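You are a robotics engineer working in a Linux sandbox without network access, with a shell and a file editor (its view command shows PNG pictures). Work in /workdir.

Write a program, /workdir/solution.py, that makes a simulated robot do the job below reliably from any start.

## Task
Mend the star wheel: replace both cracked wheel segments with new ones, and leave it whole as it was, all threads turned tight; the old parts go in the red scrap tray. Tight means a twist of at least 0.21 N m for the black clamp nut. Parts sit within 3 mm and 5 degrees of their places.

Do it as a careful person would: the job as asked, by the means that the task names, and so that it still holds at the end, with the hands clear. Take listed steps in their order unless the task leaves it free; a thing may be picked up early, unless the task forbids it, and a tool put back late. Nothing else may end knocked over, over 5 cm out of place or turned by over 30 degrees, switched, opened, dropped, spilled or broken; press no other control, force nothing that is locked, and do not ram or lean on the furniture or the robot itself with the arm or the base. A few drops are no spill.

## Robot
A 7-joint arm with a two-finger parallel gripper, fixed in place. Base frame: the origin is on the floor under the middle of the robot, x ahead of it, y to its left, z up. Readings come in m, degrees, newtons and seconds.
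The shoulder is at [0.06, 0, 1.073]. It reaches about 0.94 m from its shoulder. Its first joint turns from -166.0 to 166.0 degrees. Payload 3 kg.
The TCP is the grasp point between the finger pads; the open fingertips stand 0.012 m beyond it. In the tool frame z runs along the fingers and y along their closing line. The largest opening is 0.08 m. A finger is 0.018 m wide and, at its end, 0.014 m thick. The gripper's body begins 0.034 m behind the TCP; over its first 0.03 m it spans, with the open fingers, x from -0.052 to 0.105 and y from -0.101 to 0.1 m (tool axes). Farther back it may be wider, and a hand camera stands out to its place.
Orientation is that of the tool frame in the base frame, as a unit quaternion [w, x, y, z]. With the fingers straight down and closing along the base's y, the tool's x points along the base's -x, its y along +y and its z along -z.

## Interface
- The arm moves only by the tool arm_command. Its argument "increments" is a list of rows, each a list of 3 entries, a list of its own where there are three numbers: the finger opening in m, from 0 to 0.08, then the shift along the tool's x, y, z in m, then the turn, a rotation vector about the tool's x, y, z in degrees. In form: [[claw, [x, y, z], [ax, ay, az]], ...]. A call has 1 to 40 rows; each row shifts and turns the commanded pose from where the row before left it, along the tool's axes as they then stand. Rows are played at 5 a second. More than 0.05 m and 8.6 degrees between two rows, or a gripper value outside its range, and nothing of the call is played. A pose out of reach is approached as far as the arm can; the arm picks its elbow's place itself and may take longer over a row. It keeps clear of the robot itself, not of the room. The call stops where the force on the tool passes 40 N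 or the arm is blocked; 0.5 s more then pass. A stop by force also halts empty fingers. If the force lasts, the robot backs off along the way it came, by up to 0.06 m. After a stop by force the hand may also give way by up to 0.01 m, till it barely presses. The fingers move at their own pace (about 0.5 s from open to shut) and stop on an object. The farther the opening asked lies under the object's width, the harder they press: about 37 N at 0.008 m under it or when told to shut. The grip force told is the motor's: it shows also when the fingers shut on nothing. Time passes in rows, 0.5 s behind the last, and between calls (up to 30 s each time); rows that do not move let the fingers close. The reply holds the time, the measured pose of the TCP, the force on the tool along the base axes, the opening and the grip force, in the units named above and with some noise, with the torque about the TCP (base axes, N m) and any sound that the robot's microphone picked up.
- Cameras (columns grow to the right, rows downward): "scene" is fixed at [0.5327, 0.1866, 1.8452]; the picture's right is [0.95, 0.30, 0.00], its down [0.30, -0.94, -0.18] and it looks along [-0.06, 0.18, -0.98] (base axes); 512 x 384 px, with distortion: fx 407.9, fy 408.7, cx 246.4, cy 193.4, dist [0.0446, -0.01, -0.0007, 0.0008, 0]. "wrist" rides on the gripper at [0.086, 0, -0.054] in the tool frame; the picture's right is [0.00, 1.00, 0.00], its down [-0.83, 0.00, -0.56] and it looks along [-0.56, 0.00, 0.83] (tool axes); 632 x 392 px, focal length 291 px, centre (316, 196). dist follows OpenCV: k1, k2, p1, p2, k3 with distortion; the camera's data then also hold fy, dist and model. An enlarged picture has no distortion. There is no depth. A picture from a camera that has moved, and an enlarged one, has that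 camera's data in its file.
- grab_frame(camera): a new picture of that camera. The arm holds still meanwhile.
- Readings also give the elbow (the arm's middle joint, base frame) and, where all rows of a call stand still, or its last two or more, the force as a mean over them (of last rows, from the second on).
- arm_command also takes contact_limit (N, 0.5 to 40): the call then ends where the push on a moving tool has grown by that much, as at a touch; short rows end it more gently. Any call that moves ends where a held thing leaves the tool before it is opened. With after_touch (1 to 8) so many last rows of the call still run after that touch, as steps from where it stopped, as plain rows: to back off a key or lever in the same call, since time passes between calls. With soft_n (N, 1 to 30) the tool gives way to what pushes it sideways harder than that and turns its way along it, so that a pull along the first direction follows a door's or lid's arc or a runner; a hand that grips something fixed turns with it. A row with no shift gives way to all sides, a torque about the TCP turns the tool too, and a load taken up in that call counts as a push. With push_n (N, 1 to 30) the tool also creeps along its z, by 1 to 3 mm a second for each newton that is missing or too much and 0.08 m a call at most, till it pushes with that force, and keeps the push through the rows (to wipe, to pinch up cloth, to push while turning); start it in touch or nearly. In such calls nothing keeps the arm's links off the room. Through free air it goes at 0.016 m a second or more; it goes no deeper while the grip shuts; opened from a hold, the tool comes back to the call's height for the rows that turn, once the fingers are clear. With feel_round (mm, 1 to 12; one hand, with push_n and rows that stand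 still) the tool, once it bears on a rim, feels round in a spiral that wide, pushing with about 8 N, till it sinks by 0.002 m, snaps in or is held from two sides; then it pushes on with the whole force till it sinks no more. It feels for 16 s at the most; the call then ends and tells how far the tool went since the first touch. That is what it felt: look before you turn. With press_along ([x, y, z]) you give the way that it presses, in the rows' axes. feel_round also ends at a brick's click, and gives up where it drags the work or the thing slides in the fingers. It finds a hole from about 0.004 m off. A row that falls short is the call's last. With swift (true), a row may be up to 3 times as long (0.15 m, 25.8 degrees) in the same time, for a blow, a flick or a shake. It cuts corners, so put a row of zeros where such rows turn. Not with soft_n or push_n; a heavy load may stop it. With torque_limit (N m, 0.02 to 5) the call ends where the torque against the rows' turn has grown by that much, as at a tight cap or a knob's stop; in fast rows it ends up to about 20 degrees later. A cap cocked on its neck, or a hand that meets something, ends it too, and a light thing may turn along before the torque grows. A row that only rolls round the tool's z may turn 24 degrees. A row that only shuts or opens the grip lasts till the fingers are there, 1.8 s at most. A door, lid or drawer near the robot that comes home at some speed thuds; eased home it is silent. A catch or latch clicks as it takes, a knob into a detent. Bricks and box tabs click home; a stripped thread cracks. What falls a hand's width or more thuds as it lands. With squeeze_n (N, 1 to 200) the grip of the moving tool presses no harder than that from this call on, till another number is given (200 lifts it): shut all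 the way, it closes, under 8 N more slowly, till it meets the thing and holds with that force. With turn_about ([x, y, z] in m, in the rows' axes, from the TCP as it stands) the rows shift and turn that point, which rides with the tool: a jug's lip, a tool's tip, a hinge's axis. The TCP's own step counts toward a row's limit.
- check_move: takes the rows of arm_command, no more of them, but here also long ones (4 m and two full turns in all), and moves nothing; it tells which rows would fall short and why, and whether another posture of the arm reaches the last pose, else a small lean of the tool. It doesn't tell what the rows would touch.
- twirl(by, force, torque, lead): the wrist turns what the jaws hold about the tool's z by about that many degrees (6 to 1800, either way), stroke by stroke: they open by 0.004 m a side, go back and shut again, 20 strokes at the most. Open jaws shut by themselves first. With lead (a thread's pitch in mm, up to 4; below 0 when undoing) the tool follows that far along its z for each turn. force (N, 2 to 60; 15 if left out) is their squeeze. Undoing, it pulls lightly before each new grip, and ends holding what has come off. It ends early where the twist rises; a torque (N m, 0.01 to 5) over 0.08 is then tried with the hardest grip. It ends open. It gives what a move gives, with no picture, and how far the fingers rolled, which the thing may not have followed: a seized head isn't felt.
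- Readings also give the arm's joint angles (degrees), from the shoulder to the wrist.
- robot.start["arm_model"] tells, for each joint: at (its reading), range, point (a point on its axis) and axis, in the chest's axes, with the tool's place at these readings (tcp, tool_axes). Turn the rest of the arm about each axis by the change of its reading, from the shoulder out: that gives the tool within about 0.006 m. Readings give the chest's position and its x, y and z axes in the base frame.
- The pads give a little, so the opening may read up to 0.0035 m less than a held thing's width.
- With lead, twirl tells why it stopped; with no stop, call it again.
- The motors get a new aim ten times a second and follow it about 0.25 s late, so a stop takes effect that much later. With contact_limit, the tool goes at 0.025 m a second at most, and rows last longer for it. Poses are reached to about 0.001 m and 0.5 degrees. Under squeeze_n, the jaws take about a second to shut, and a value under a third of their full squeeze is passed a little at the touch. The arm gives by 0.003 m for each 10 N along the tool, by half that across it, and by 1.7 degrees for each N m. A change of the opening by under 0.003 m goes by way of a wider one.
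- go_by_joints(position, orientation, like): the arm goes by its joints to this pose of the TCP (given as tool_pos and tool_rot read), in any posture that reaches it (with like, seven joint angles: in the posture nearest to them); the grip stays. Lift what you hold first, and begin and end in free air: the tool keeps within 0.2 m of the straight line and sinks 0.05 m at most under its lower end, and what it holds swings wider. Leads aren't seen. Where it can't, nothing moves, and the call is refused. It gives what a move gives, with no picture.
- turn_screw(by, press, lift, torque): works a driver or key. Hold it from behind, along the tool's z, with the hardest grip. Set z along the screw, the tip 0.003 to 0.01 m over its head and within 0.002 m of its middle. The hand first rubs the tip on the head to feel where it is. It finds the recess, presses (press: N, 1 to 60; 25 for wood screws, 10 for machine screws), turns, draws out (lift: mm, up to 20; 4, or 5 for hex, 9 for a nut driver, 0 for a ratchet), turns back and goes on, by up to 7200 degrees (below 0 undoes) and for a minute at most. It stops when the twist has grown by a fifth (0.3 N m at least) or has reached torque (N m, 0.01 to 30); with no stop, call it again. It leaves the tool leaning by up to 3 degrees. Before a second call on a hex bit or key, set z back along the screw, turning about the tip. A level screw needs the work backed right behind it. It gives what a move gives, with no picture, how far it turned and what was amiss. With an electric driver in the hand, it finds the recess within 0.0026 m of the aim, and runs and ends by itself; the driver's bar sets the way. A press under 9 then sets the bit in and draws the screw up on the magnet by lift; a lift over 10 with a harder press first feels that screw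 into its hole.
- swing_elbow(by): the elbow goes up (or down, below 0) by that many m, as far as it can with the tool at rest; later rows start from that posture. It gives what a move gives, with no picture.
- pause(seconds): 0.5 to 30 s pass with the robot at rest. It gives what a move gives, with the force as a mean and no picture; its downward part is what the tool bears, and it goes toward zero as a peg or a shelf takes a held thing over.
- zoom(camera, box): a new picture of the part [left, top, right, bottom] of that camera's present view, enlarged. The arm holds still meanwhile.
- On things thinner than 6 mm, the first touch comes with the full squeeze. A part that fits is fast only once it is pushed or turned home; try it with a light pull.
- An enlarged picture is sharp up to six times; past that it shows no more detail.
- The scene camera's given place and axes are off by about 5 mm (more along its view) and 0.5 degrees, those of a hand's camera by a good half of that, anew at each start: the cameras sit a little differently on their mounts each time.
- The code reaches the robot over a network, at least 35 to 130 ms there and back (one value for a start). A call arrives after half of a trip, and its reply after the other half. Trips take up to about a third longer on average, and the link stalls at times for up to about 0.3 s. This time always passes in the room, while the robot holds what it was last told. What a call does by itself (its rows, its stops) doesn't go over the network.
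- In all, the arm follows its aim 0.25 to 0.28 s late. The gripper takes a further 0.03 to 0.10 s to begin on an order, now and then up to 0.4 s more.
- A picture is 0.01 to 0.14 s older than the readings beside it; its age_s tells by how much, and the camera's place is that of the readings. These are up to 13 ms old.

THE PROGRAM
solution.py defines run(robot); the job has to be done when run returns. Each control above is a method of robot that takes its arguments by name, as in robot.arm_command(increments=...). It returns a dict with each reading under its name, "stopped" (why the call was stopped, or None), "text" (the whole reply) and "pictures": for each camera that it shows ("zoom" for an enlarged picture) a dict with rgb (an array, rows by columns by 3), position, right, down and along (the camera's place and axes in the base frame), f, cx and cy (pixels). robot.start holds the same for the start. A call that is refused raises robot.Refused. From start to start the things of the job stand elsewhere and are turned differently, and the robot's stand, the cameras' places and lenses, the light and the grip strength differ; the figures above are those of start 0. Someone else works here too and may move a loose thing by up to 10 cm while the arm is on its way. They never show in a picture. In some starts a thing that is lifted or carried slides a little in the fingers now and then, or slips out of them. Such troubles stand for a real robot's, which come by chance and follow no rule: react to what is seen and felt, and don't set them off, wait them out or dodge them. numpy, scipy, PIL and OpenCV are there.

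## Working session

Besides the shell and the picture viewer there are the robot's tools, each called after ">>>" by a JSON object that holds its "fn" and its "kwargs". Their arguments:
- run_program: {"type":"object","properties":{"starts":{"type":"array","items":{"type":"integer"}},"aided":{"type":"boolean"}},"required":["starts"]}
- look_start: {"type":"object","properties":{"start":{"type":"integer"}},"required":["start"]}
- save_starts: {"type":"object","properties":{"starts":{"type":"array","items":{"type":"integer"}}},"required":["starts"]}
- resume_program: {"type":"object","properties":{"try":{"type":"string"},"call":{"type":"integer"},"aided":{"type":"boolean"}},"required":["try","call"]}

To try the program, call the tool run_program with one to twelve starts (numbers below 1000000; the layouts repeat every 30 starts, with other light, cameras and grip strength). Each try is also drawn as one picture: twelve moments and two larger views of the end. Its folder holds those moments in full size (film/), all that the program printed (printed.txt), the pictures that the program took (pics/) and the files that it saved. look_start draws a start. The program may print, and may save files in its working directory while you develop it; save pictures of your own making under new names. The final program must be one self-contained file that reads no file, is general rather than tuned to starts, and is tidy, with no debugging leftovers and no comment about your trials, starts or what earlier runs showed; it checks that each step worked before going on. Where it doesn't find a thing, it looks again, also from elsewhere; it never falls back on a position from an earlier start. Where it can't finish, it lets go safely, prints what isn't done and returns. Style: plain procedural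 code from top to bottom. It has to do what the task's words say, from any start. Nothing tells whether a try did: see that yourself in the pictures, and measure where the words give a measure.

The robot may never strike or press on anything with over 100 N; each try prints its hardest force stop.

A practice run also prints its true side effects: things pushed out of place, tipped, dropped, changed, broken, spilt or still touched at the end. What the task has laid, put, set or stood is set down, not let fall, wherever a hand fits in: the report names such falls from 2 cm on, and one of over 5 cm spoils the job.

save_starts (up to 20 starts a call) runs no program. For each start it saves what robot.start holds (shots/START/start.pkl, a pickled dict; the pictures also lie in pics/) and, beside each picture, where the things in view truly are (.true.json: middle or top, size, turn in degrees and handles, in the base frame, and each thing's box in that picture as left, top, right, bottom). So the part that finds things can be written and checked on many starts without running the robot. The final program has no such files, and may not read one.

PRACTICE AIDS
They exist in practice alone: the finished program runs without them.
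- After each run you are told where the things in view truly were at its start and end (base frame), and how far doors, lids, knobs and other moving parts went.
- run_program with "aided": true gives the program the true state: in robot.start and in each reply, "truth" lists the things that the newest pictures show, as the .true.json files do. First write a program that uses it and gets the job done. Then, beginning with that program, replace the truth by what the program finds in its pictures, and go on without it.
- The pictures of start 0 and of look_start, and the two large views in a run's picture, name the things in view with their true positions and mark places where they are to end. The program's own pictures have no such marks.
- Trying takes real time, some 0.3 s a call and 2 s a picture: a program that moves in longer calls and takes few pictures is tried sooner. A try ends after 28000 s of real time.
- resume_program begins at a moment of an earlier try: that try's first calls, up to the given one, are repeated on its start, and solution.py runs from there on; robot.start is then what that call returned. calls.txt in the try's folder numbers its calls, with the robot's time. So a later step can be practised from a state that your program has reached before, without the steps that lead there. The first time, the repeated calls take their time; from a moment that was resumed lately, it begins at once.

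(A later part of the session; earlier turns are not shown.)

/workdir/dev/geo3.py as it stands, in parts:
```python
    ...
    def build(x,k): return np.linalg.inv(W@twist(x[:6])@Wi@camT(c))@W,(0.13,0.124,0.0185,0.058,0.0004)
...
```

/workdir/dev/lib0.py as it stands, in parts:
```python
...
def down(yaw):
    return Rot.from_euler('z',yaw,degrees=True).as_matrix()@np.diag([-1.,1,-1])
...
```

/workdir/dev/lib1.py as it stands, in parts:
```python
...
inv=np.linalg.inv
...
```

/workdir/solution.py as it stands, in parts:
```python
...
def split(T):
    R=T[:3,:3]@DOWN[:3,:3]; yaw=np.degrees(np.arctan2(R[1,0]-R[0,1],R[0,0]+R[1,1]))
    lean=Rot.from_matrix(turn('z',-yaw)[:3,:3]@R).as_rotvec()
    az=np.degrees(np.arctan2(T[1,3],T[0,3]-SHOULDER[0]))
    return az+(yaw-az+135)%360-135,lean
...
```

View /workdir/dev/m.png

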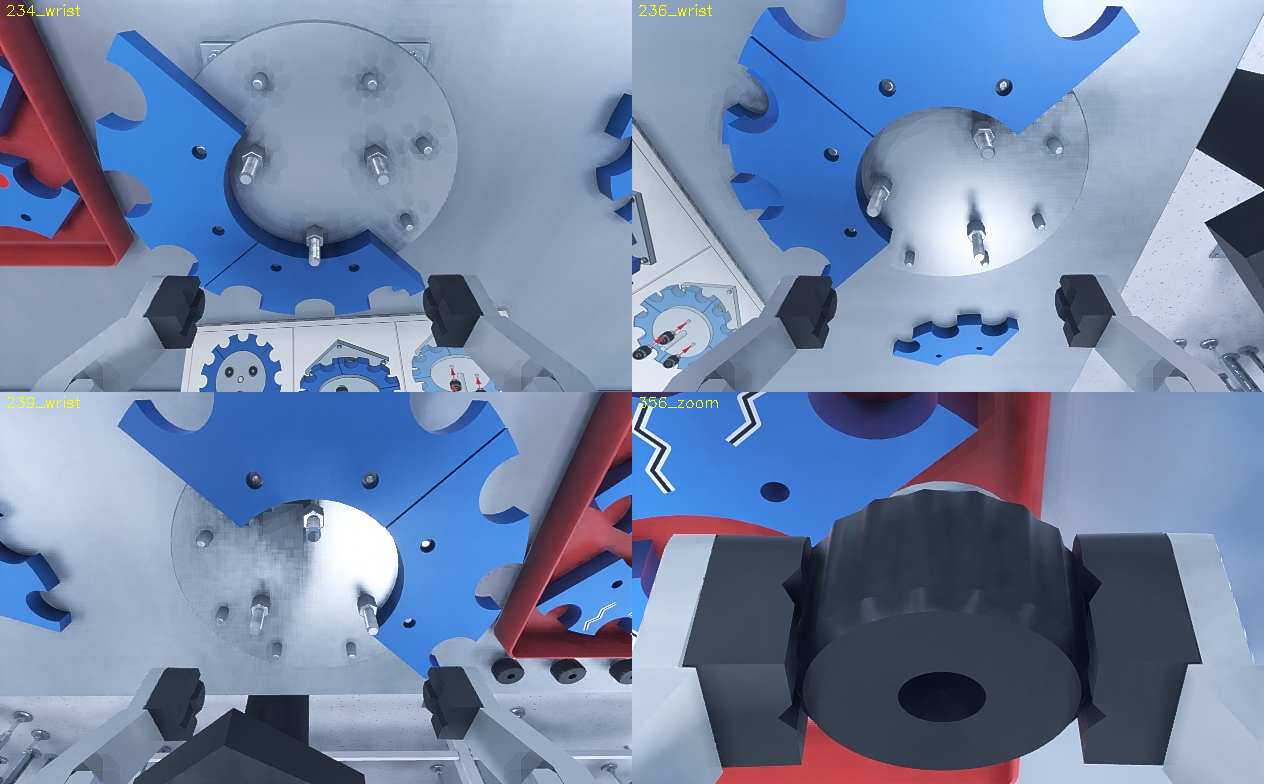

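```bash
mkdir -p /workdir/src; cd /workdir/src; cat > a_geometry.py <<'EOF'
"""Mend the star wheel: swap its cracked segments for new ones and clamp it up again.

Poses are 4 x 4 matrices in the base frame. A part's own frame lies in its underside
with z up; a segment's lies on the wheel's axis, with x toward the segment's middle.
"""

from types import SimpleNamespace

import cv2
import numpy as np
from numpy.linalg import inv, norm
from scipy.ndimage import map_coordinates
from scipy.optimize import least_squares
from scipy.spatial.transform import Rotation

# The wheel's make, in m. Heights count from the carrier that the segments lie on.
BENCH = -0.062
SEGMENT_THICKNESS = 0.016
PLATE_THICKNESS = 0.008
STUD_CIRCLE = 0.044
STUD_TOP = 0.033
STUD_ANGLES = (0, 120, 240)
SLOT_ANGLES = (0, 90, 180, 270)
THREAD_PITCH = 0.00125
TRAY_FLOOR = 0.004
LEAFLET_WIDTH, LEAFLET_DEPTH, LEAFLET_HEIGHT = 0.42, 0.193, 0.265

TIGHT = 0.34        # N m, well above the 0.21 that counts as tight
STROKE = 48         # degrees either way before a finger meets the plate's knob
SHOULDER = np.array([0.06, 0.0, 1.073])
DOWN = np.diag([-1.0, 1.0, -1.0, 1.0])

arm = SimpleNamespace(robot=None, reading=None, aim=None, claw=None, mount=None, held=None)
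world = SimpleNamespace(wheel=None, tray=None, things=[])


# ---------------------------------------------------------------- poses

def shift(x=0.0, y=0.0, z=0.0):
    pose = np.eye(4)
    pose[:3, 3] = x, y, z
    return pose


def twist(six):
    """The pose of a shift (m) and a rotation vector (radians)."""
    pose = shift(*six[:3])
    pose[:3, :3] = Rotation.from_rotvec(six[3:]).as_matrix()
    return pose


def turn(axis, degrees):
    return twist(np.radians(degrees) * np.eye(6)[3 + "xyz".index(axis)])


def apply(pose, points):
    return points @ pose[:3, :3].T + pose[:3, 3]


def raised(pose, by):
    return shift(z=by) @ pose


def at_height(pose, height):
    return raised(pose, height - pose[2, 3])


def gap(a, b):
    """Distance in m and angle in degrees between two poses."""
    step = inv(a) @ b
    return norm(step[:3, 3]), np.degrees(Rotation.from_matrix(step[:3, :3]).magnitude())


def azimuth(pose):
    return np.degrees(np.arctan2(*(pose[:2, 3] - SHOULDER[:2])[::-1]))


def yaw_and_lean(hand):
    """The hand's yaw, unwrapped to the wrist's range, and its lean from straight down."""
    axes = hand[:3, :3] @ DOWN[:3, :3]
    yaw = np.degrees(np.arctan2(axes[1, 0] - axes[0, 1], axes[0, 0] + axes[1, 1]))
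    lean = Rotation.from_matrix(turn("z", -yaw)[:3, :3] @ axes).as_rotvec()
    return azimuth(hand) + (yaw - azimuth(hand) + 135) % 360 - 135, lean


def wrist_turn(hand):
    """How far the wrist stands from the middle of its range, in degrees."""
    return abs(yaw_and_lean(hand)[0] - azimuth(hand) - 43)


# ---------------------------------------------------------------- shapes
# A face is a function that gives the signed distance from a flat outline.

def disc(radius, angle=0.0, away=0.0):
    middle = (turn("z", angle) @ shift(away))[:2, 3]
    return lambda q: norm(q - middle, axis=-1) - radius


def square(half, corner=0.001):
    return lambda q: (norm(np.maximum(abs(q) - half + corner, 0), axis=-1) - corner
                      + np.minimum(abs(q).max(-1) - half + corner, 0))


def wheel_face(q):
    radius = norm(q, axis=-1)
    angle = (np.arctan2(q[..., 1], q[..., 0]) + np.pi / 12) % (np.pi / 6) - np.pi / 12
    pocket = 0.0185 - np.hypot(radius * np.cos(angle) - 0.124, radius * np.sin(angle))
    return np.maximum(radius - 0.130, pocket)


def segment_face(q):
    ends = (abs(q[..., 1]) - q[..., 0]) / np.sqrt(2) + 0.0004
    return np.max([wheel_face(q), 0.058 - norm(q, axis=-1), ends], axis=0)


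def hole_face(q):
    return np.min([disc(0.0045, angle, STUD_CIRCLE)(q) for angle in STUD_ANGLES], axis=0)


def plate_face(q):
    return np.maximum(disc(0.0775)(q), -hole_face(q))


def tray_wall_face(q):
    return abs(square(0.1125, 0.01)(q) + 0.003) - 0.005


def leaflet_side_face(q):
    slope = np.array([-LEAFLET_HEIGHT, LEAFLET_DEPTH]) / np.hypot(LEAFLET_HEIGHT, LEAFLET_DEPTH)
    return np.max([q @ slope, -q[..., 1], q[..., 0] - LEAFLET_DEPTH], axis=0) - 0.008


def outward(face, points):
    slope = np.stack([face(points + step) - face(points - step) for step in 1e-5 * np.eye(2)], -1)
    return slope / np.maximum(norm(slope, axis=-1, keepdims=True), 1e-12)


def prism(face, low, high, every=3, pose=np.eye(4)):
    """A face drawn up from low to high, with an outline point every few mm."""
    ticks = np.arange(-0.3, 0.3, 0.001)
    filled = (face(np.stack(np.meshgrid(ticks, ticks), -1)) < 0).astype(np.uint8)
    contours = cv2.findContours(filled, cv2.RETR_LIST, cv2.CHAIN_APPROX_NONE)[0]
    outline = ticks[np.vstack([contour[::every, 0] for contour in contours])]
    for _ in range(3):
        outline = outline - face(outline)[:, None] * outward(face, outline)
    rims = np.vstack([np.c_[outline, np.full(len(outline), z)] for z in (low, high)])
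    return SimpleNamespace(face=face, low=low, high=high, inward=inv(pose), outline=outline,
                           normals=outward(face, outline), points=apply(pose, rims))


SOLIDS = {
    "segment": [prism(segment_face, 0, SEGMENT_THICKNESS)],
    "plate": [prism(plate_face, 0, PLATE_THICKNESS, 2), prism(disc(0.009), 0.008, 0.056)],
    "nut": [prism(disc(0.0147), 0.005, 0.020, 2), prism(disc(0.011), 0, 0.005)],
    "tray": [prism(tray_wall_face, 0, 0.035, 10)],
    "stand": [prism(square(0.08), BENCH, BENCH + 0.012, 10), prism(disc(0.10), -0.012, 0, 8)]
             + [prism(disc(0.005, angle, STUD_CIRCLE), 0, STUD_TOP) for angle in STUD_ANGLES],
    "leaflet": [prism(leaflet_side_face, -LEAFLET_WIDTH / 2 - 0.008, LEAFLET_WIDTH / 2 + 0.008,
                      10, turn("x", 90))],
}
OUTLINES = {
    "wheel": prism(wheel_face, 0, SEGMENT_THICKNESS, 4),
    "tray": prism(square(0.1125, 0.01), 0, 0.035, 8),
    **{kind: SOLIDS[kind][0] for kind in ("segment", "plate", "nut")},
}
MIDDLES = {"segment": shift(0.088), "plate": shift(), "nut": shift(), "tray": shift()}


def add_thing(kind, pose, name=None, place="bench"):
    thing = SimpleNamespace(kind=kind, pose=pose, name=name or kind, place=place)
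    world.things.append(thing)
    return thing


def others(*parts):
    return [thing for thing in world.things if not any(thing is part for part in parts)]


def middle(kind, pose):
    return (pose @ MIDDLES[kind])[:3, 3]


def bench_height():
    return world.wheel[2, 3] + BENCH


def body_points(kind, pose):
    return apply(pose, np.vstack([solid.points for solid in SOLIDS[kind]]))


def solid_distance(solid, points):
    points = apply(solid.inward, points)
    across = solid.face(points[..., :2])
    along = np.maximum(solid.low - points[..., 2], points[..., 2] - solid.high)
    return (np.hypot(np.maximum(across, 0), np.maximum(along, 0))
            + np.minimum(np.maximum(across, along), 0))


def distance(points, things):
    """Each point's distance from the nearest of these things."""
    nearest = np.ones(points.shape[:-1])
    for thing in things:
        local = apply(inv(thing.pose), points)
        for solid in SOLIDS[thing.kind]:
            nearest = np.minimum(nearest, solid_distance(solid, local))
    return nearest


def block(xs, ys, zs, spacing):
    """Points over the surface of a box."""
    ticks = [np.linspace(*ends, 2 + int(abs(ends[1] - ends[0]) / spacing)) for ends in (xs, ys, zs)]
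    solid = np.stack(np.meshgrid(*ticks, indexing="ij"), -1)
    skin = np.ones(solid.shape[:3], bool)
    skin[1:-1, 1:-1, 1:-1] = False
    return solid[skin]


FINGER = block((-0.009, 0.009), (0, 0.014), (-0.036, 0.012), 0.008)
FINGER[:, 1] *= np.interp(FINGER[:, 2], (-0.024, 0.012), (1.9, 1.0))
HAND_BODY = np.vstack([
    block((-0.020, 0.020), (-0.101, 0.101), (-0.050, -0.034), 0.012),
    block((-0.032, 0.032), (-0.101, 0.101), (-0.115, -0.060), 0.020),
    block((-0.052, -0.025), (-0.018, 0.018), (-0.083, -0.045), 0.015),
    block((0.074, 0.110), (-0.014, 0.014), (-0.084, -0.048), 0.012),
    block((0.030, 0.085), (-0.010, 0.010), (-0.100, -0.070), 0.020),
    block((-0.050, 0.050), (-0.050, 0.050), (-0.300, -0.120), 0.040),
])


def fingers(opening):
    finger = FINGER + [0, opening / 2, 0]
    return finger, finger * [1, -1, 1]


def hand_room(hands, opening, things):
    """The room that the hand has to spare at these poses; below zero it is too close."""
    tips = np.array([apply(hand, np.vstack(fingers(opening))) for hand in hands])
    body = np.array([apply(hand, HAND_BODY) for hand in hands])
    return min(distance(tips, things).min() - 0.002, distance(body, things).min() - 0.007,
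               body[..., 2].min() - bench_height() - 0.006)


def in_reach(hand):
    wrist = hand[:3, 3] - 0.207 * hand[:3, 2] - SHOULDER
    along = wrist @ hand[:3, 2]
    stretch = np.hypot(along, norm(wrist - along * hand[:3, 2]) - 0.088)
    return stretch < 0.705 and norm(wrist[:2]) > 0.27 and wrist_turn(hand) < 143


EOF
cat > b_motion.py <<'EOF'
# ---------------------------------------------------------------- moving

def tool():
    w, x, y, z = arm.reading["tool_rot"]
    return twist([*arm.reading["tool_pos"], *Rotation.from_quat([x, y, z, w]).as_rotvec()])


def line(start, end, step=0.04, swing=8.0):
    """Poses from start to end, at most step (m) and swing (degrees) apart."""
    (yaw0, lean0), (yaw1, lean1) = yaw_and_lean(start), yaw_and_lean(end)
    way = end[:3, 3] - start[:3, 3]
    angle = np.hypot(yaw1 - yaw0, np.degrees(norm(lean1 - lean0)))
    count = max(1, int(np.ceil(max(norm(way) / step, angle / swing) - 0.001)))
    return [shift(*start[:3, 3] + share * way) @ turn("z", yaw0 + share * (yaw1 - yaw0))
            @ twist([0, 0, 0, *lean0 + share * (lean1 - lean0)]) @ DOWN
            for share in np.arange(1, count + 1) / count]


def as_rows(steps):
    rows, last = [], arm.aim
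    for claw, pose in steps:
        step, last = inv(last) @ pose, pose
        swing = Rotation.from_matrix(step[:3, :3]).as_rotvec(degrees=True)
        rows.append([float(claw), step[:3, 3].round(7).tolist(), swing.round(5).tolist()])
    return rows


def play(steps, **options):
    """Run (opening, pose) steps. False if the arm stopped short."""
    for first in range(0, len(steps), 40):
        batch = steps[first:first + 40]
        arm.reading = arm.robot.arm_command(increments=as_rows(batch), **options)
        arm.claw, arm.aim = batch[-1]
        if arm.reading["stopped"] or "out of reach" in arm.reading["text"]:
            arm.aim = tool()
            return False
    return True


def move(goal, step=0.04, **options):
    return play([(arm.claw, pose) for pose in line(arm.aim, goal, step)], **options)


def grip(opening):
    play([(opening, arm.aim)])


def settle(goal):
    """Nudge the hand until it measures up to the goal."""
    for _ in range(6):
        error = tool()[:3, 3] - goal[:3, 3]
        if norm(error[:2]) < 0.0005 and abs(error[2]) < 0.001 and gap(tool(), goal)[1] < 0.35:
            break
        arm.aim = tool()
        if not move(goal):
            return False
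    arm.aim = goal
    return True


def load_points(hands):
    """The points of the held part at these poses of the hand."""
    points = body_points(arm.held.kind, arm.held.in_hand)[::2]
    return np.array([apply(hand, points) for hand in hands])


def is_open_air(hands):
    """Whether hand and load pass these poses well clear of all, and over any loose thing."""
    things = others(arm.held)
    points = np.array([apply(hand, np.vstack(fingers(arm.claw))) for hand in hands])
    if arm.held:
        points = np.hstack([points, load_points(hands)])
    return (points[..., 2].min() > bench_height() + 0.04 and distance(points, things).min() > 0.012
            and hand_room(hands, arm.claw, things) > 0.008)


def route(start, goal):
    """Up, across at the lowest clear height, and down; by way of the wheel if need be."""
    over_wheel = shift(*world.wheel[:3, 3]) @ turn("z", azimuth(world.wheel)) @ shift(-0.1) @ DOWN
    for corners in ([start, goal], [start, over_wheel, goal]):
        for rise in np.arange(0, 0.3, 0.015):
            height = min(start[2, 3], goal[2, 3]) + rise
            stops = [at_height(corner, max(height, corner[2, 3])) for corner in corners]
            across = [pose for a, b in zip(stops, stops[1:]) for pose in line(a, b, 0.02)]
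            if all(map(in_reach, across)) and is_open_air([stops[0]] + across):
                return [start] + stops + [goal]
    return None


def travel(goal):
    """Go to the goal through free air. False if the arm stopped short."""
    stops = route(arm.aim, goal)
    if stops is None:
        raise RuntimeError("there is no clear way for the arm")
    steps = []
    for start, end in zip(stops, stops[1:]):
        if gap(start, end) > (1e-6, 1e-3) or end is goal:
            steps += [(arm.claw, pose) for pose in line(start, end) + [end]]
    return play(steps)


EOF
cat > c_vision.py <<'EOF'
# ---------------------------------------------------------------- seeing

def camera_pose(picture):
    pose = shift(*picture["position"])
    axes = np.column_stack([picture["right"], picture["down"], picture["along"]])
    pose[:3, :3] = Rotation.from_matrix(axes).as_matrix()
    return pose


def make_view(picture, on_hand):
    return SimpleNamespace(
        rgb=np.asarray(picture["rgb"], np.float32),
        focal=np.array([picture["f"], picture.get("fy", picture["f"])]),
        centre=np.array([picture["cx"], picture["cy"]]) - 0.5,
        dist=picture.get("dist", [0] * 5), fixed=camera_pose(picture),
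        hand=tool() if on_hand else None, opening=arm.reading["width"])


def look(camera="wrist"):
    return make_view(arm.robot.grab_frame(camera=camera)["pictures"][camera], camera == "wrist")


def eye(view):
    return view.fixed if view.hand is None else view.hand @ arm.mount


def pixels(view, points):
    """Where points given in the camera's frame fall in its picture."""
    k1, k2, p1, p2, k3 = view.dist
    x, y = np.moveaxis(points[..., :2] / np.maximum(points[..., 2:], 0.002), -1, 0)
    r2 = np.minimum(x * x + y * y, 2.0)
    gain = 1 + r2 * (k1 + r2 * (k2 + r2 * k3))
    return view.centre + view.focal * np.stack([x * gain + 2 * p1 * x * y + p2 * (r2 + 2 * x * x),
                                                y * gain + 2 * p2 * x * y + p1 * (r2 + 2 * y * y)], -1)


def project(view, points):
    return pixels(view, apply(inv(eye(view)), points))


def sample(image, spots, outside=0.0):
    return map_coordinates(image, [spots[..., 1], spots[..., 0]], order=1, cval=outside)


def uncovered(view, things):
    """1 for the pixels that neither the fingers nor these things cover, else 0."""
    bodies = [apply(thing.pose, solid.points) for thing in things for solid in SOLIDS[thing.kind]]
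    if view.hand is not None:
        bodies += [apply(view.hand, finger) for finger in fingers(view.opening)]
    free = np.ones(view.rgb.shape[:2], np.float32)
    for body in bodies:
        local = apply(inv(eye(view)), body)
        local = local[local[:, 2] > 0.01]
        if len(local) > 2:
            cv2.fillConvexPoly(free, cv2.convexHull(pixels(view, local).round().astype(np.int32)), 0)
    return cv2.erode(free, np.ones((7, 7)))


def is_blue(rgb):
    return rgb[..., 2] - rgb[..., 0] > 0.33 * (rgb[..., 2] + rgb[..., 0] + 10)


def is_red(rgb):
    return rgb[..., 0] - rgb[..., 1] > 0.3 * (rgb[..., 0] + rgb[..., 1] + 10)


def is_black(rgb):
    return rgb.max(-1) < 0.55 * np.percentile(rgb.max(-1), 70)


def is_dark_spot(rgb):
    return rgb[..., 0] < 0.8 * cv2.medianBlur(rgb[..., 0].astype(np.uint8), 31)


# For each kind: the face that its colour fills, that colour, and the turns worth trying.
PATTERNS = {
    "segment": (segment_face, is_blue, range(0, 360, 6)),
    "plate": (hole_face, is_dark_spot, range(0, 120, 4)),
    "nut": (disc(0.016), is_black, [0]),
    "tray": (square(0.1125), is_red, range(0, 90, 5)),
}


def votes(views, colour, points, things=()):
    """From 1 where the views show this colour at the points to -1 where they don't; 0 if hidden."""
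    total = seen = 0
    for view in views:
        spots, free = project(view, points), uncovered(view, things)
        total = total + sample(np.where(colour(view.rgb), free, -free), spots)
        seen = seen + sample(free, spots)
    return total / np.maximum(seen, 1)


def grid(half_x, half_y, cell):
    xs, ys = (cell * np.arange(-round(half / cell), round(half / cell) + 1) for half in (half_x, half_y))
    return np.stack(np.meshgrid(xs, ys, [0.0], indexing="ij"), -1)[:, :, 0]


def match(chart, inside, around):
    """How well a pattern fits at each cell: coloured inside and not coloured around."""
    means = [cv2.filter2D(chart.astype(np.float32), -1, (mask / mask.sum()).astype(np.float32),
                          borderType=cv2.BORDER_CONSTANT) for mask in (inside, around)]
    return np.minimum(means[0], -means[1])


def candidates(kind, views, level, things):
    """Rough poses of the things of a kind that lie flat at this height, the likeliest first."""
    face, colour, yaws = PATTERNS[kind]
    cell = 0.005 if kind == "tray" else 0.0025
    floor = at_height(world.wheel, level)
    cells = grid(0.45, 0.7, cell) + [0.1, 0, 0]
    body = OUTLINES[kind]
    height = body.high if kind == "plate" else (body.low + body.high) / 2
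    chart = votes(views, colour, apply(raised(floor, height), cells), things)
    patch = grid(*[0.18 if kind == "tray" else 0.12] * 2, cell)
    scores = []
    for yaw in yaws:
        depth = face(apply(MIDDLES[kind] @ turn("z", -yaw), patch)[..., :2])
        scores.append(match(chart, depth < -0.001, abs(depth - 0.011) < 0.006))
    best, turns = np.max(scores, 0), np.argmax(scores, 0)
    poses = []
    while best.max() > 0.2 and len(poses) < 8:
        peak = np.unravel_index(best.argmax(), best.shape)
        poses.append(floor @ shift(*cells[peak]) @ turn("z", yaws[turns[peak]]) @ inv(MIDDLES[kind]))
        best[norm(cells - cells[peak], axis=-1) < 0.025] = 0
    return poses


def contrast(kind, rgb):
    """A grey picture in which this kind of thing is bright, and the least step that counts."""
    if kind == "nut":
        image, least = -rgb.max(-1), 15
    elif kind == "plate":
        image, least = rgb[..., 0], 5
    elif kind == "tray":
        image, least = rgb[..., 0] - rgb[..., 1], 15
    else:
        image, least = rgb[..., 2] - rgb[..., 0], 15
    return cv2.GaussianBlur(image, (0, 0), 0.8), least


def find_edges(kind, view, to_camera, free, span):
    """Look across the thing's expected outline, span pixels each way, for its real edge.

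    Gives the outline's points, their edge pixels, the edges' normals, and how many were in sight.
    """
    body, camera = OUTLINES[kind], inv(to_camera)[:3, 3]
    facing = ((camera[:2] - body.outline) * body.normals).sum(1) > 0
    points = np.c_[body.outline, np.where(facing & (kind != "plate"), body.low, body.high)]
    normals = np.c_[body.normals, np.zeros(len(points))]
    spots = pixels(view, apply(to_camera, points))
    tangent = pixels(view, apply(to_camera, points + 0.0005 * np.cross([0, 0, 1], normals))) - spots
    across = tangent[:, ::-1] * [1, -1] / np.maximum(norm(tangent, axis=1, keepdims=True), 1e-9)
    beside = points + 0.0015 * normals
    across *= np.sign(((pixels(view, apply(to_camera, beside)) - spots) * across).sum(1))[:, None]

    sight = (camera - beside) / norm(camera - beside, axis=1, keepdims=True)
    rays = beside + np.arange(0.002, 0.08, 0.003)[:, None, None] * sight
    in_sight = sample(free, spots) > 0.9
    for solid in SOLIDS["plate"][1:] if kind == "plate" else [body]:
        in_sight &= solid_distance(solid, rays).min(0) > 0

    image, least = contrast(kind, view.rgb)
    offsets = np.arange(-span - 1.5, span + 1.6, 0.5)
    probes = spots[:, None] + offsets[:, None] * across[:, None]
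    profile = sample(image, probes, np.nan)
    steps = np.nan_to_num(profile[:, :-4] - profile[:, 4:]) * (sample(free, probes[:, 2:-2]) > 0.9)
    if kind == "plate":
        rim = norm(body.outline, axis=1) > 0.06
        steps[rim] = abs(steps[rim])
    peak = steps.argmax(1)
    found = in_sight & (steps.max(1) > least) & (peak > 0) & (peak < steps.shape[1] - 1)
    before, top, after = (steps[found, peak[found] + k] for k in (-1, 0, 1))
    offset = offsets[peak[found] + 2] + 0.25 * (before - after) / np.minimum(before - 2 * top + after, -1e-6)
    return points[found], spots[found] + offset[:, None] * across[found], across[found], in_sight.sum()


def fit_outline(kind, views, to_camera, leeway, spans, things=()):
    """Fit the numbers that to_camera(numbers, view) takes, so that the outline meets its edges.

    Gives the numbers, the share of the outline in sight that met an edge, and that many points.
    """
    leeway = np.array(leeway)
    numbers = np.zeros(len(leeway))
    masks = [uncovered(view, things) for view in views]
    for span in spans:
        edges = [find_edges(kind, view, to_camera(numbers, view), free, span)
                 for view, free in zip(views, masks)]

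        def misses(trial):
            return np.concatenate([((pixels(view, apply(to_camera(trial, view), points)) - spots) * across).sum(1)
                                   for view, (points, spots, across, _) in zip(views, edges)])

        numbers = least_squares(lambda trial: np.r_[misses(trial), 0.3 * trial / leeway], numbers,
                                loss="cauchy", f_scale=max(0.4, span / 6), x_scale=leeway).x
    met = (abs(misses(numbers)) < (4.0 if kind == "tray" else 1.2)).sum()
    return numbers, met / max(1, sum(edge[3] for edge in edges)), met


def is_sure(kind, share, count):
    return share > 0.55 and count > 0.22 * len(OUTLINES[kind].outline)


def refine(kind, views, pose, things, spans=(10, 6, 3, 2)):
    """The exact pose of a thing that lies flat near this pose, or None if it isn't there."""
    pivot = MIDDLES[kind]

    def moved(numbers):
        return pose @ pivot @ twist([*numbers[:2], 0, 0, 0, numbers[2]]) @ inv(pivot)

    numbers, share, count = fit_outline(kind, views, lambda numbers, view: inv(eye(view)) @ moved(numbers),
                                        [0.01, 0.01, 0.1], spans, things)
    return moved(numbers) if is_sure(kind, share, count) else None


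EOF
cat > d_survey.py <<'EOF'
# ---------------------------------------------------------------- finding the work

def spot_wheel(views):
    """The rough place of the blue ring with its grey middle, or None."""
    cells = grid(0.65, 0.95, 0.006) + [0.4, 0, 0]
    radius = norm(grid(0.17, 0.17, 0.006), axis=-1)
    ring, around = abs(radius - 0.093) < 0.012, (radius < 0.072) | (abs(radius - 0.146) < 0.012)
    best, place = 0.3, None
    for height in np.arange(0.6, 1.0, 0.01):
        scores = [match(votes([view], is_blue, cells + [0, 0, height]), ring, around) for view in views]
        score = np.maximum(scores, 0).sum(0)
        if score.max() > best:
            best, place = score.max(), cells[np.unravel_index(score.argmax(), score.shape)] + [0, 0, height]
    return None if place is None else shift(*place - [0, 0, SEGMENT_THICKNESS])


def ring_points(wheel, radii, angles, height):
    radii, angles = np.meshgrid(radii, np.radians(angles))
    return apply(wheel, np.stack([radii * np.cos(angles), radii * np.sin(angles), 0 * radii + height], -1))


def approach_wheel():
    """Bring the hand over the wheel, looking from other places if it is hidden."""
    start = arm.aim
    for swing in (0, 30, -30, 60, -60):
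        if swing:
            move(shift(*SHOULDER) @ turn("z", swing) @ shift(*-SHOULDER) @ start)
        wheel = spot_wheel([look("scene"), look()])
        if wheel is None:
            continue
        move(shift(*wheel[:2, 3], start[2, 3]) @ turn("z", azimuth(wheel)) @ shift(-0.1) @ DOWN)
        views = [look("scene"), look()]
        wheel = spot_wheel(views)
        if wheel is None:
            continue
        angles = np.arange(360)
        teeth = votes(views[1:], is_blue, ring_points(wheel, [0.12], angles, SEGMENT_THICKNESS))[:, 0]
        wheel = wheel @ turn("z", np.degrees(np.angle(-teeth @ np.exp(12j * np.radians(angles)))) / 12)

        def moved(numbers):
            return wheel @ twist([*numbers[:3], 0, 0, numbers[3]])

        numbers, share, count = fit_outline(
            "wheel", views[1:], lambda numbers, view: inv(eye(view)) @ moved(numbers),
            [0.01, 0.01, 0.02, 0.1], (12, 8, 5, 3))
        if is_sure("wheel", share, count):
            return moved(numbers)
    raise RuntimeError("the wheel was not found")


def measure_wheel():
    """Look at the wheel from all sides; that fixes both it and the hand camera's mount."""
    wheel = approach_wheel()
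    over = shift(*wheel[:3, 3]) @ turn("z", azimuth(wheel))
    views = []
    for yaw, roll, height in ((-85, 0, 0.15), (0, 25, 0.15), (0, -25, 0.15), (0, 0, 0.24),
                              (90, 0, 0.15), (175, 0, 0.15)):
        goal = over @ turn("z", yaw) @ turn("x", roll) @ shift(-0.02, 0, height) @ DOWN
        if play([(0.08, pose) for pose in line(arm.aim, goal) + [goal] * 2]):
            views.append(look())

    def to_camera(numbers, view):
        return inv(eye(view) @ twist(numbers[4:])) @ wheel @ twist([*numbers[:3], 0, 0, numbers[3]])

    numbers, share, _ = fit_outline("wheel", views, to_camera,
                                    [0.01] * 3 + [0.05] + [0.004] * 3 + [0.006] * 3, (16, 10, 6, 3, 2))
    if len(views) < 4 or share < 0.6:
        raise RuntimeError("the wheel could not be measured")
    arm.mount = arm.mount @ twist(numbers[4:])
    wheel = wheel @ twist([*numbers[:3], 0, 0, numbers[3]])

    def seam_darkness(yaw):
        points = ring_points(wheel, np.arange(0.085, 0.125, 0.002), yaw + 45 + np.array(SLOT_ANGLES), SEGMENT_THICKNESS)
        return sum(np.nanmean(sample(cv2.morphologyEx(view.rgb[..., 2], cv2.MORPH_BLACKHAT, np.ones((7, 7))),
                                     project(view, points), np.nan)) for view in views)

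    def nut_darkness(yaw):
        return votes(views, is_black, ring_points(wheel, [0.036, 0.052], yaw + np.array(STUD_ANGLES), 0.04)).mean()

    seams = max((0, 30, 60), key=seam_darkness)
    world.wheel = wheel @ turn("z", max(seams + np.array(SLOT_ANGLES), key=nut_darkness))
    return views


def slot_pose(angle):
    return world.wheel @ turn("z", angle)


def plate_seat():
    return raised(world.wheel, SEGMENT_THICKNESS)


def nut_seat(angle):
    return world.wheel @ turn("z", angle) @ shift(STUD_CIRCLE, 0, SEGMENT_THICKNESS + PLATE_THICKNESS)


def is_cracked(views, pose):
    """Whether the segment at this pose bears the red dot of a cracked one."""
    points = ring_points(pose, np.arange(0.085, 0.128, 0.002), np.arange(-40, 41), SEGMENT_THICKNESS)
    return (votes(views, is_red, points[segment_face(apply(inv(pose), points)[..., :2]) < -0.002]) > 0.3).sum() > 12


EOF
```

```text
(no output)
```

```bash
cd /workdir; cat > dev/harness.py <<'EOF'


# ======== development harness ========
import pickle as _pk, time as _time, os as _os, traceback as _tb
_LOG=open('log.txt','w'); _REC=[]; _print=print
_KEYS=('clock','tool_pos','tool_rot','contact_force','ft_torque','width','grip_force','joint angles','elbow','chest position','chest axes')
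def print(*a,**k):
    _print(*a,**k); _print('##',*a,file=_LOG,flush=True)
def dbg(*a):
    _print('#',*a,file=_LOG,flush=True)
np.set_printoptions(precision=4,suppress=True,linewidth=200)
class _Robot:
    def __init__(s,robot,replay):
        s.r=robot; s.Refused=robot.Refused; s.replay=replay; s.start=replay[0][2] if replay else robot.start; _REC.append(('start',{},s.start))
    def __getattr__(s,name):
        def call(**kw):
            n=len(_REC)
            if n<len(s.replay):
                assert s.replay[n][0]==name,(n,name,s.replay[n][0]); r=s.replay[n][2]
            else: r=getattr(s.r,name)(**kw)
            r=dict(r); r['pictures']=dict(r.get('pictures') or {}); _REC.append((name,kw,r))
            who='/'.join(f.name for f in _tb.extract_stack()[:-1] if f.name not in ('<module>','run','_run','play','call','_run_code','_run_module_as_main','run_path','_run_module_code'))
            opt={k:v for k,v in kw.items() if k!='increments'}
            if 'tool_pos' in r:
                extra=[l[:110] for l in r['text'].split('\n') if not l.split(':')[0] in _KEYS and not l.startswith('joints allow') and not l.startswith('mean force')]
                _print(n,who,len(kw.get('increments',[])),opt or '','t',r['clock'],r['tool_pos'],'F',r['contact_force'],'T',r['ft_torque'][2],'w',r['width'],round(r['grip_force']),extra or '',file=_LOG,flush=True)
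            else: _print(n,who,name,opt,r['text'][:80].replace('\n',' ') if name=='check_move' else '',file=_LOG,flush=True)
            return r
        return call
_run=run
def run(robot):
    replay=_pk.load(open(_REPLAY[0],'rb'))[:_REPLAY[1]+1] if _REPLAY else []
    try: _run(_Robot(robot,replay))
    finally: _pk.dump(_REC,open('rec.pkl','wb'))
EOF
cat > dev/build.py <<'EOF'
import sys,glob,re
# build.py [clean] [x=extra.py] [replay=TRY:CALL]
a=sys.argv[1:]; s=''.join(open(f).read() for f in sorted(glob.glob('/workdir/src/[a-z]_*.py')))
if 'clean' in a:
    s=''.join(l for l in s.splitlines(True) if not l.lstrip().startswith('dbg(')).rstrip()+'\n'
else:
    for x in a:
        if x.startswith('x='): s+=open(x[2:]).read()
    rp=[x[7:].split(':') for x in a if x.startswith('replay=')]
    s+='\n_REPLAY=%r\n'%((f'/workdir/runs/{rp[0][0]}/rec.pkl',int(rp[0][1])) if rp else None,)+open('/workdir/dev/harness.py').read()
open('/workdir/solution.py','w').write(s)
EOF
cat > dev/x_survey.py <<'EOF'
def run(robot):
    print(__import__('os').path.exists('/workdir/dev/build.py'))
    arm.robot,arm.reading,arm.claw=robot,robot.start,0.08
    arm.aim=tool(); arm.mount=inv(tool())@camera_pose(robot.start['pictures']['wrist'])
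    m0=arm.mount
    views=measure_wheel(); W=world.wheel
    print(W[:3,3],'%.2f'%np.degrees(np.arctan2(W[1,0],W[0,0])),((inv(m0)@arm.mount)[:3,3]*1000).round(1),[is_cracked(views,slot_pose(a)) for a in SLOT_ANGLES])
    out=[]
    move(at_height(arm.aim,bench_height()+0.33))
    for u,v,yaw in ((0.05,0,180),(0.05,0.3,180),(0,0.3,90),(0.08,0,90),(-0.13,0.3,0),(-0.13,0,0),(-0.13,-0.3,0),(0.08,0,-90),(0.1,0.25,-90)):
        G=W@shift(u,v,BENCH+0.33)@turn('z',yaw)@DOWN
        if in_reach(G):
            travel(G); out.append(((u,v,yaw),vars(look())))
    _pk.dump(dict(W=W,mount=arm.mount,cal=[vars(v) for v in views],sweep=out),open('survey.pkl','wb'))
EOF
python3 dev/build.py x=dev/x_survey.py; cat > dev/t1.py <<'EOF'
import sys,pickle,json,time,glob
import numpy as np
t0=time.time()
exec(''.join(open(f).read() for f in sorted(glob.glob('/workdir/src/[a-z]_*.py'))))
print('load',time.time()-t0)
np.set_printoptions(precision=3,suppress=True)
for s in range(30):
    r=pickle.load(open(f'shots/{s}/start.pkl','rb')); arm.reading=r; arm.mount=inv(tool())@camera_pose(r['pictures']['wrist'])
    t0=time.time(); w=spot_wheel([make_view(r['pictures']['scene'],False),make_view(r['pictures']['wrist'],True)])
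    pl=[x for x in json.load(open(f'shots/{s}/pics/000_scene.true.json'))['things'] if 'plate' in x['name']][0]
    print(s,None if w is None else ((w[:3,3]-[*pl['centre'][:2],0.802])*1000).round(),'%.1f'%(time.time()-t0),end='; ')
EOF
python3 dev/t1.py
```

```text
load 1.4716014862060547
0 [-1. -8. 12.] 1.4; 1 [-20.  -9.  22.] 1.3; 2 [ 4. -2.  2.] 1.2; 3 [-1.  4.  2.] 1.2; 4 [-2.  3. 12.] 1.2; 5 [-9. -4. 22.] 1.2; 6 [-11.  -4.  12.] 1.2; 7 [-1.  9. -8.] 1.2; 8 [-4.  8. 12.] 1.2; 9 [-9. -3. 12.] 1.2; 10 [-4.  4.  2.] 1.1; 11 [3. 6. 2.] 1.2; 12 [8. 3. 2.] 1.2; 13 [ 3. -1.  2.] 1.2; 14 [2. 3. 2.] 1.2; 15 [ 2.  2. 12.] 1.2; 16 [ 8.  5. -8.] 1.2; 17 [ -8. -13.  12.] 1.2; 18 [-2. -3. 12.] 1.2; 19 [ 1. -2.  2.] 1.2; 20 [3. 4. 2.] 1.2; 21 [-2. -4. 12.] 1.3; 22 [-3. -7. 12.] 1.2; 23 [ 8. -3.  2.] 1.2; 24 [-5. -2. 12.] 1.2; 25 [-2. -8. 12.] 1.2; 26 [-1. -8.  2.] 1.2; 27 [ 3. -2.  2.] 1.2; 28 [ 8. -1.  2.] 1.2; 29 [8. 3. 2.] 1.1; 
```

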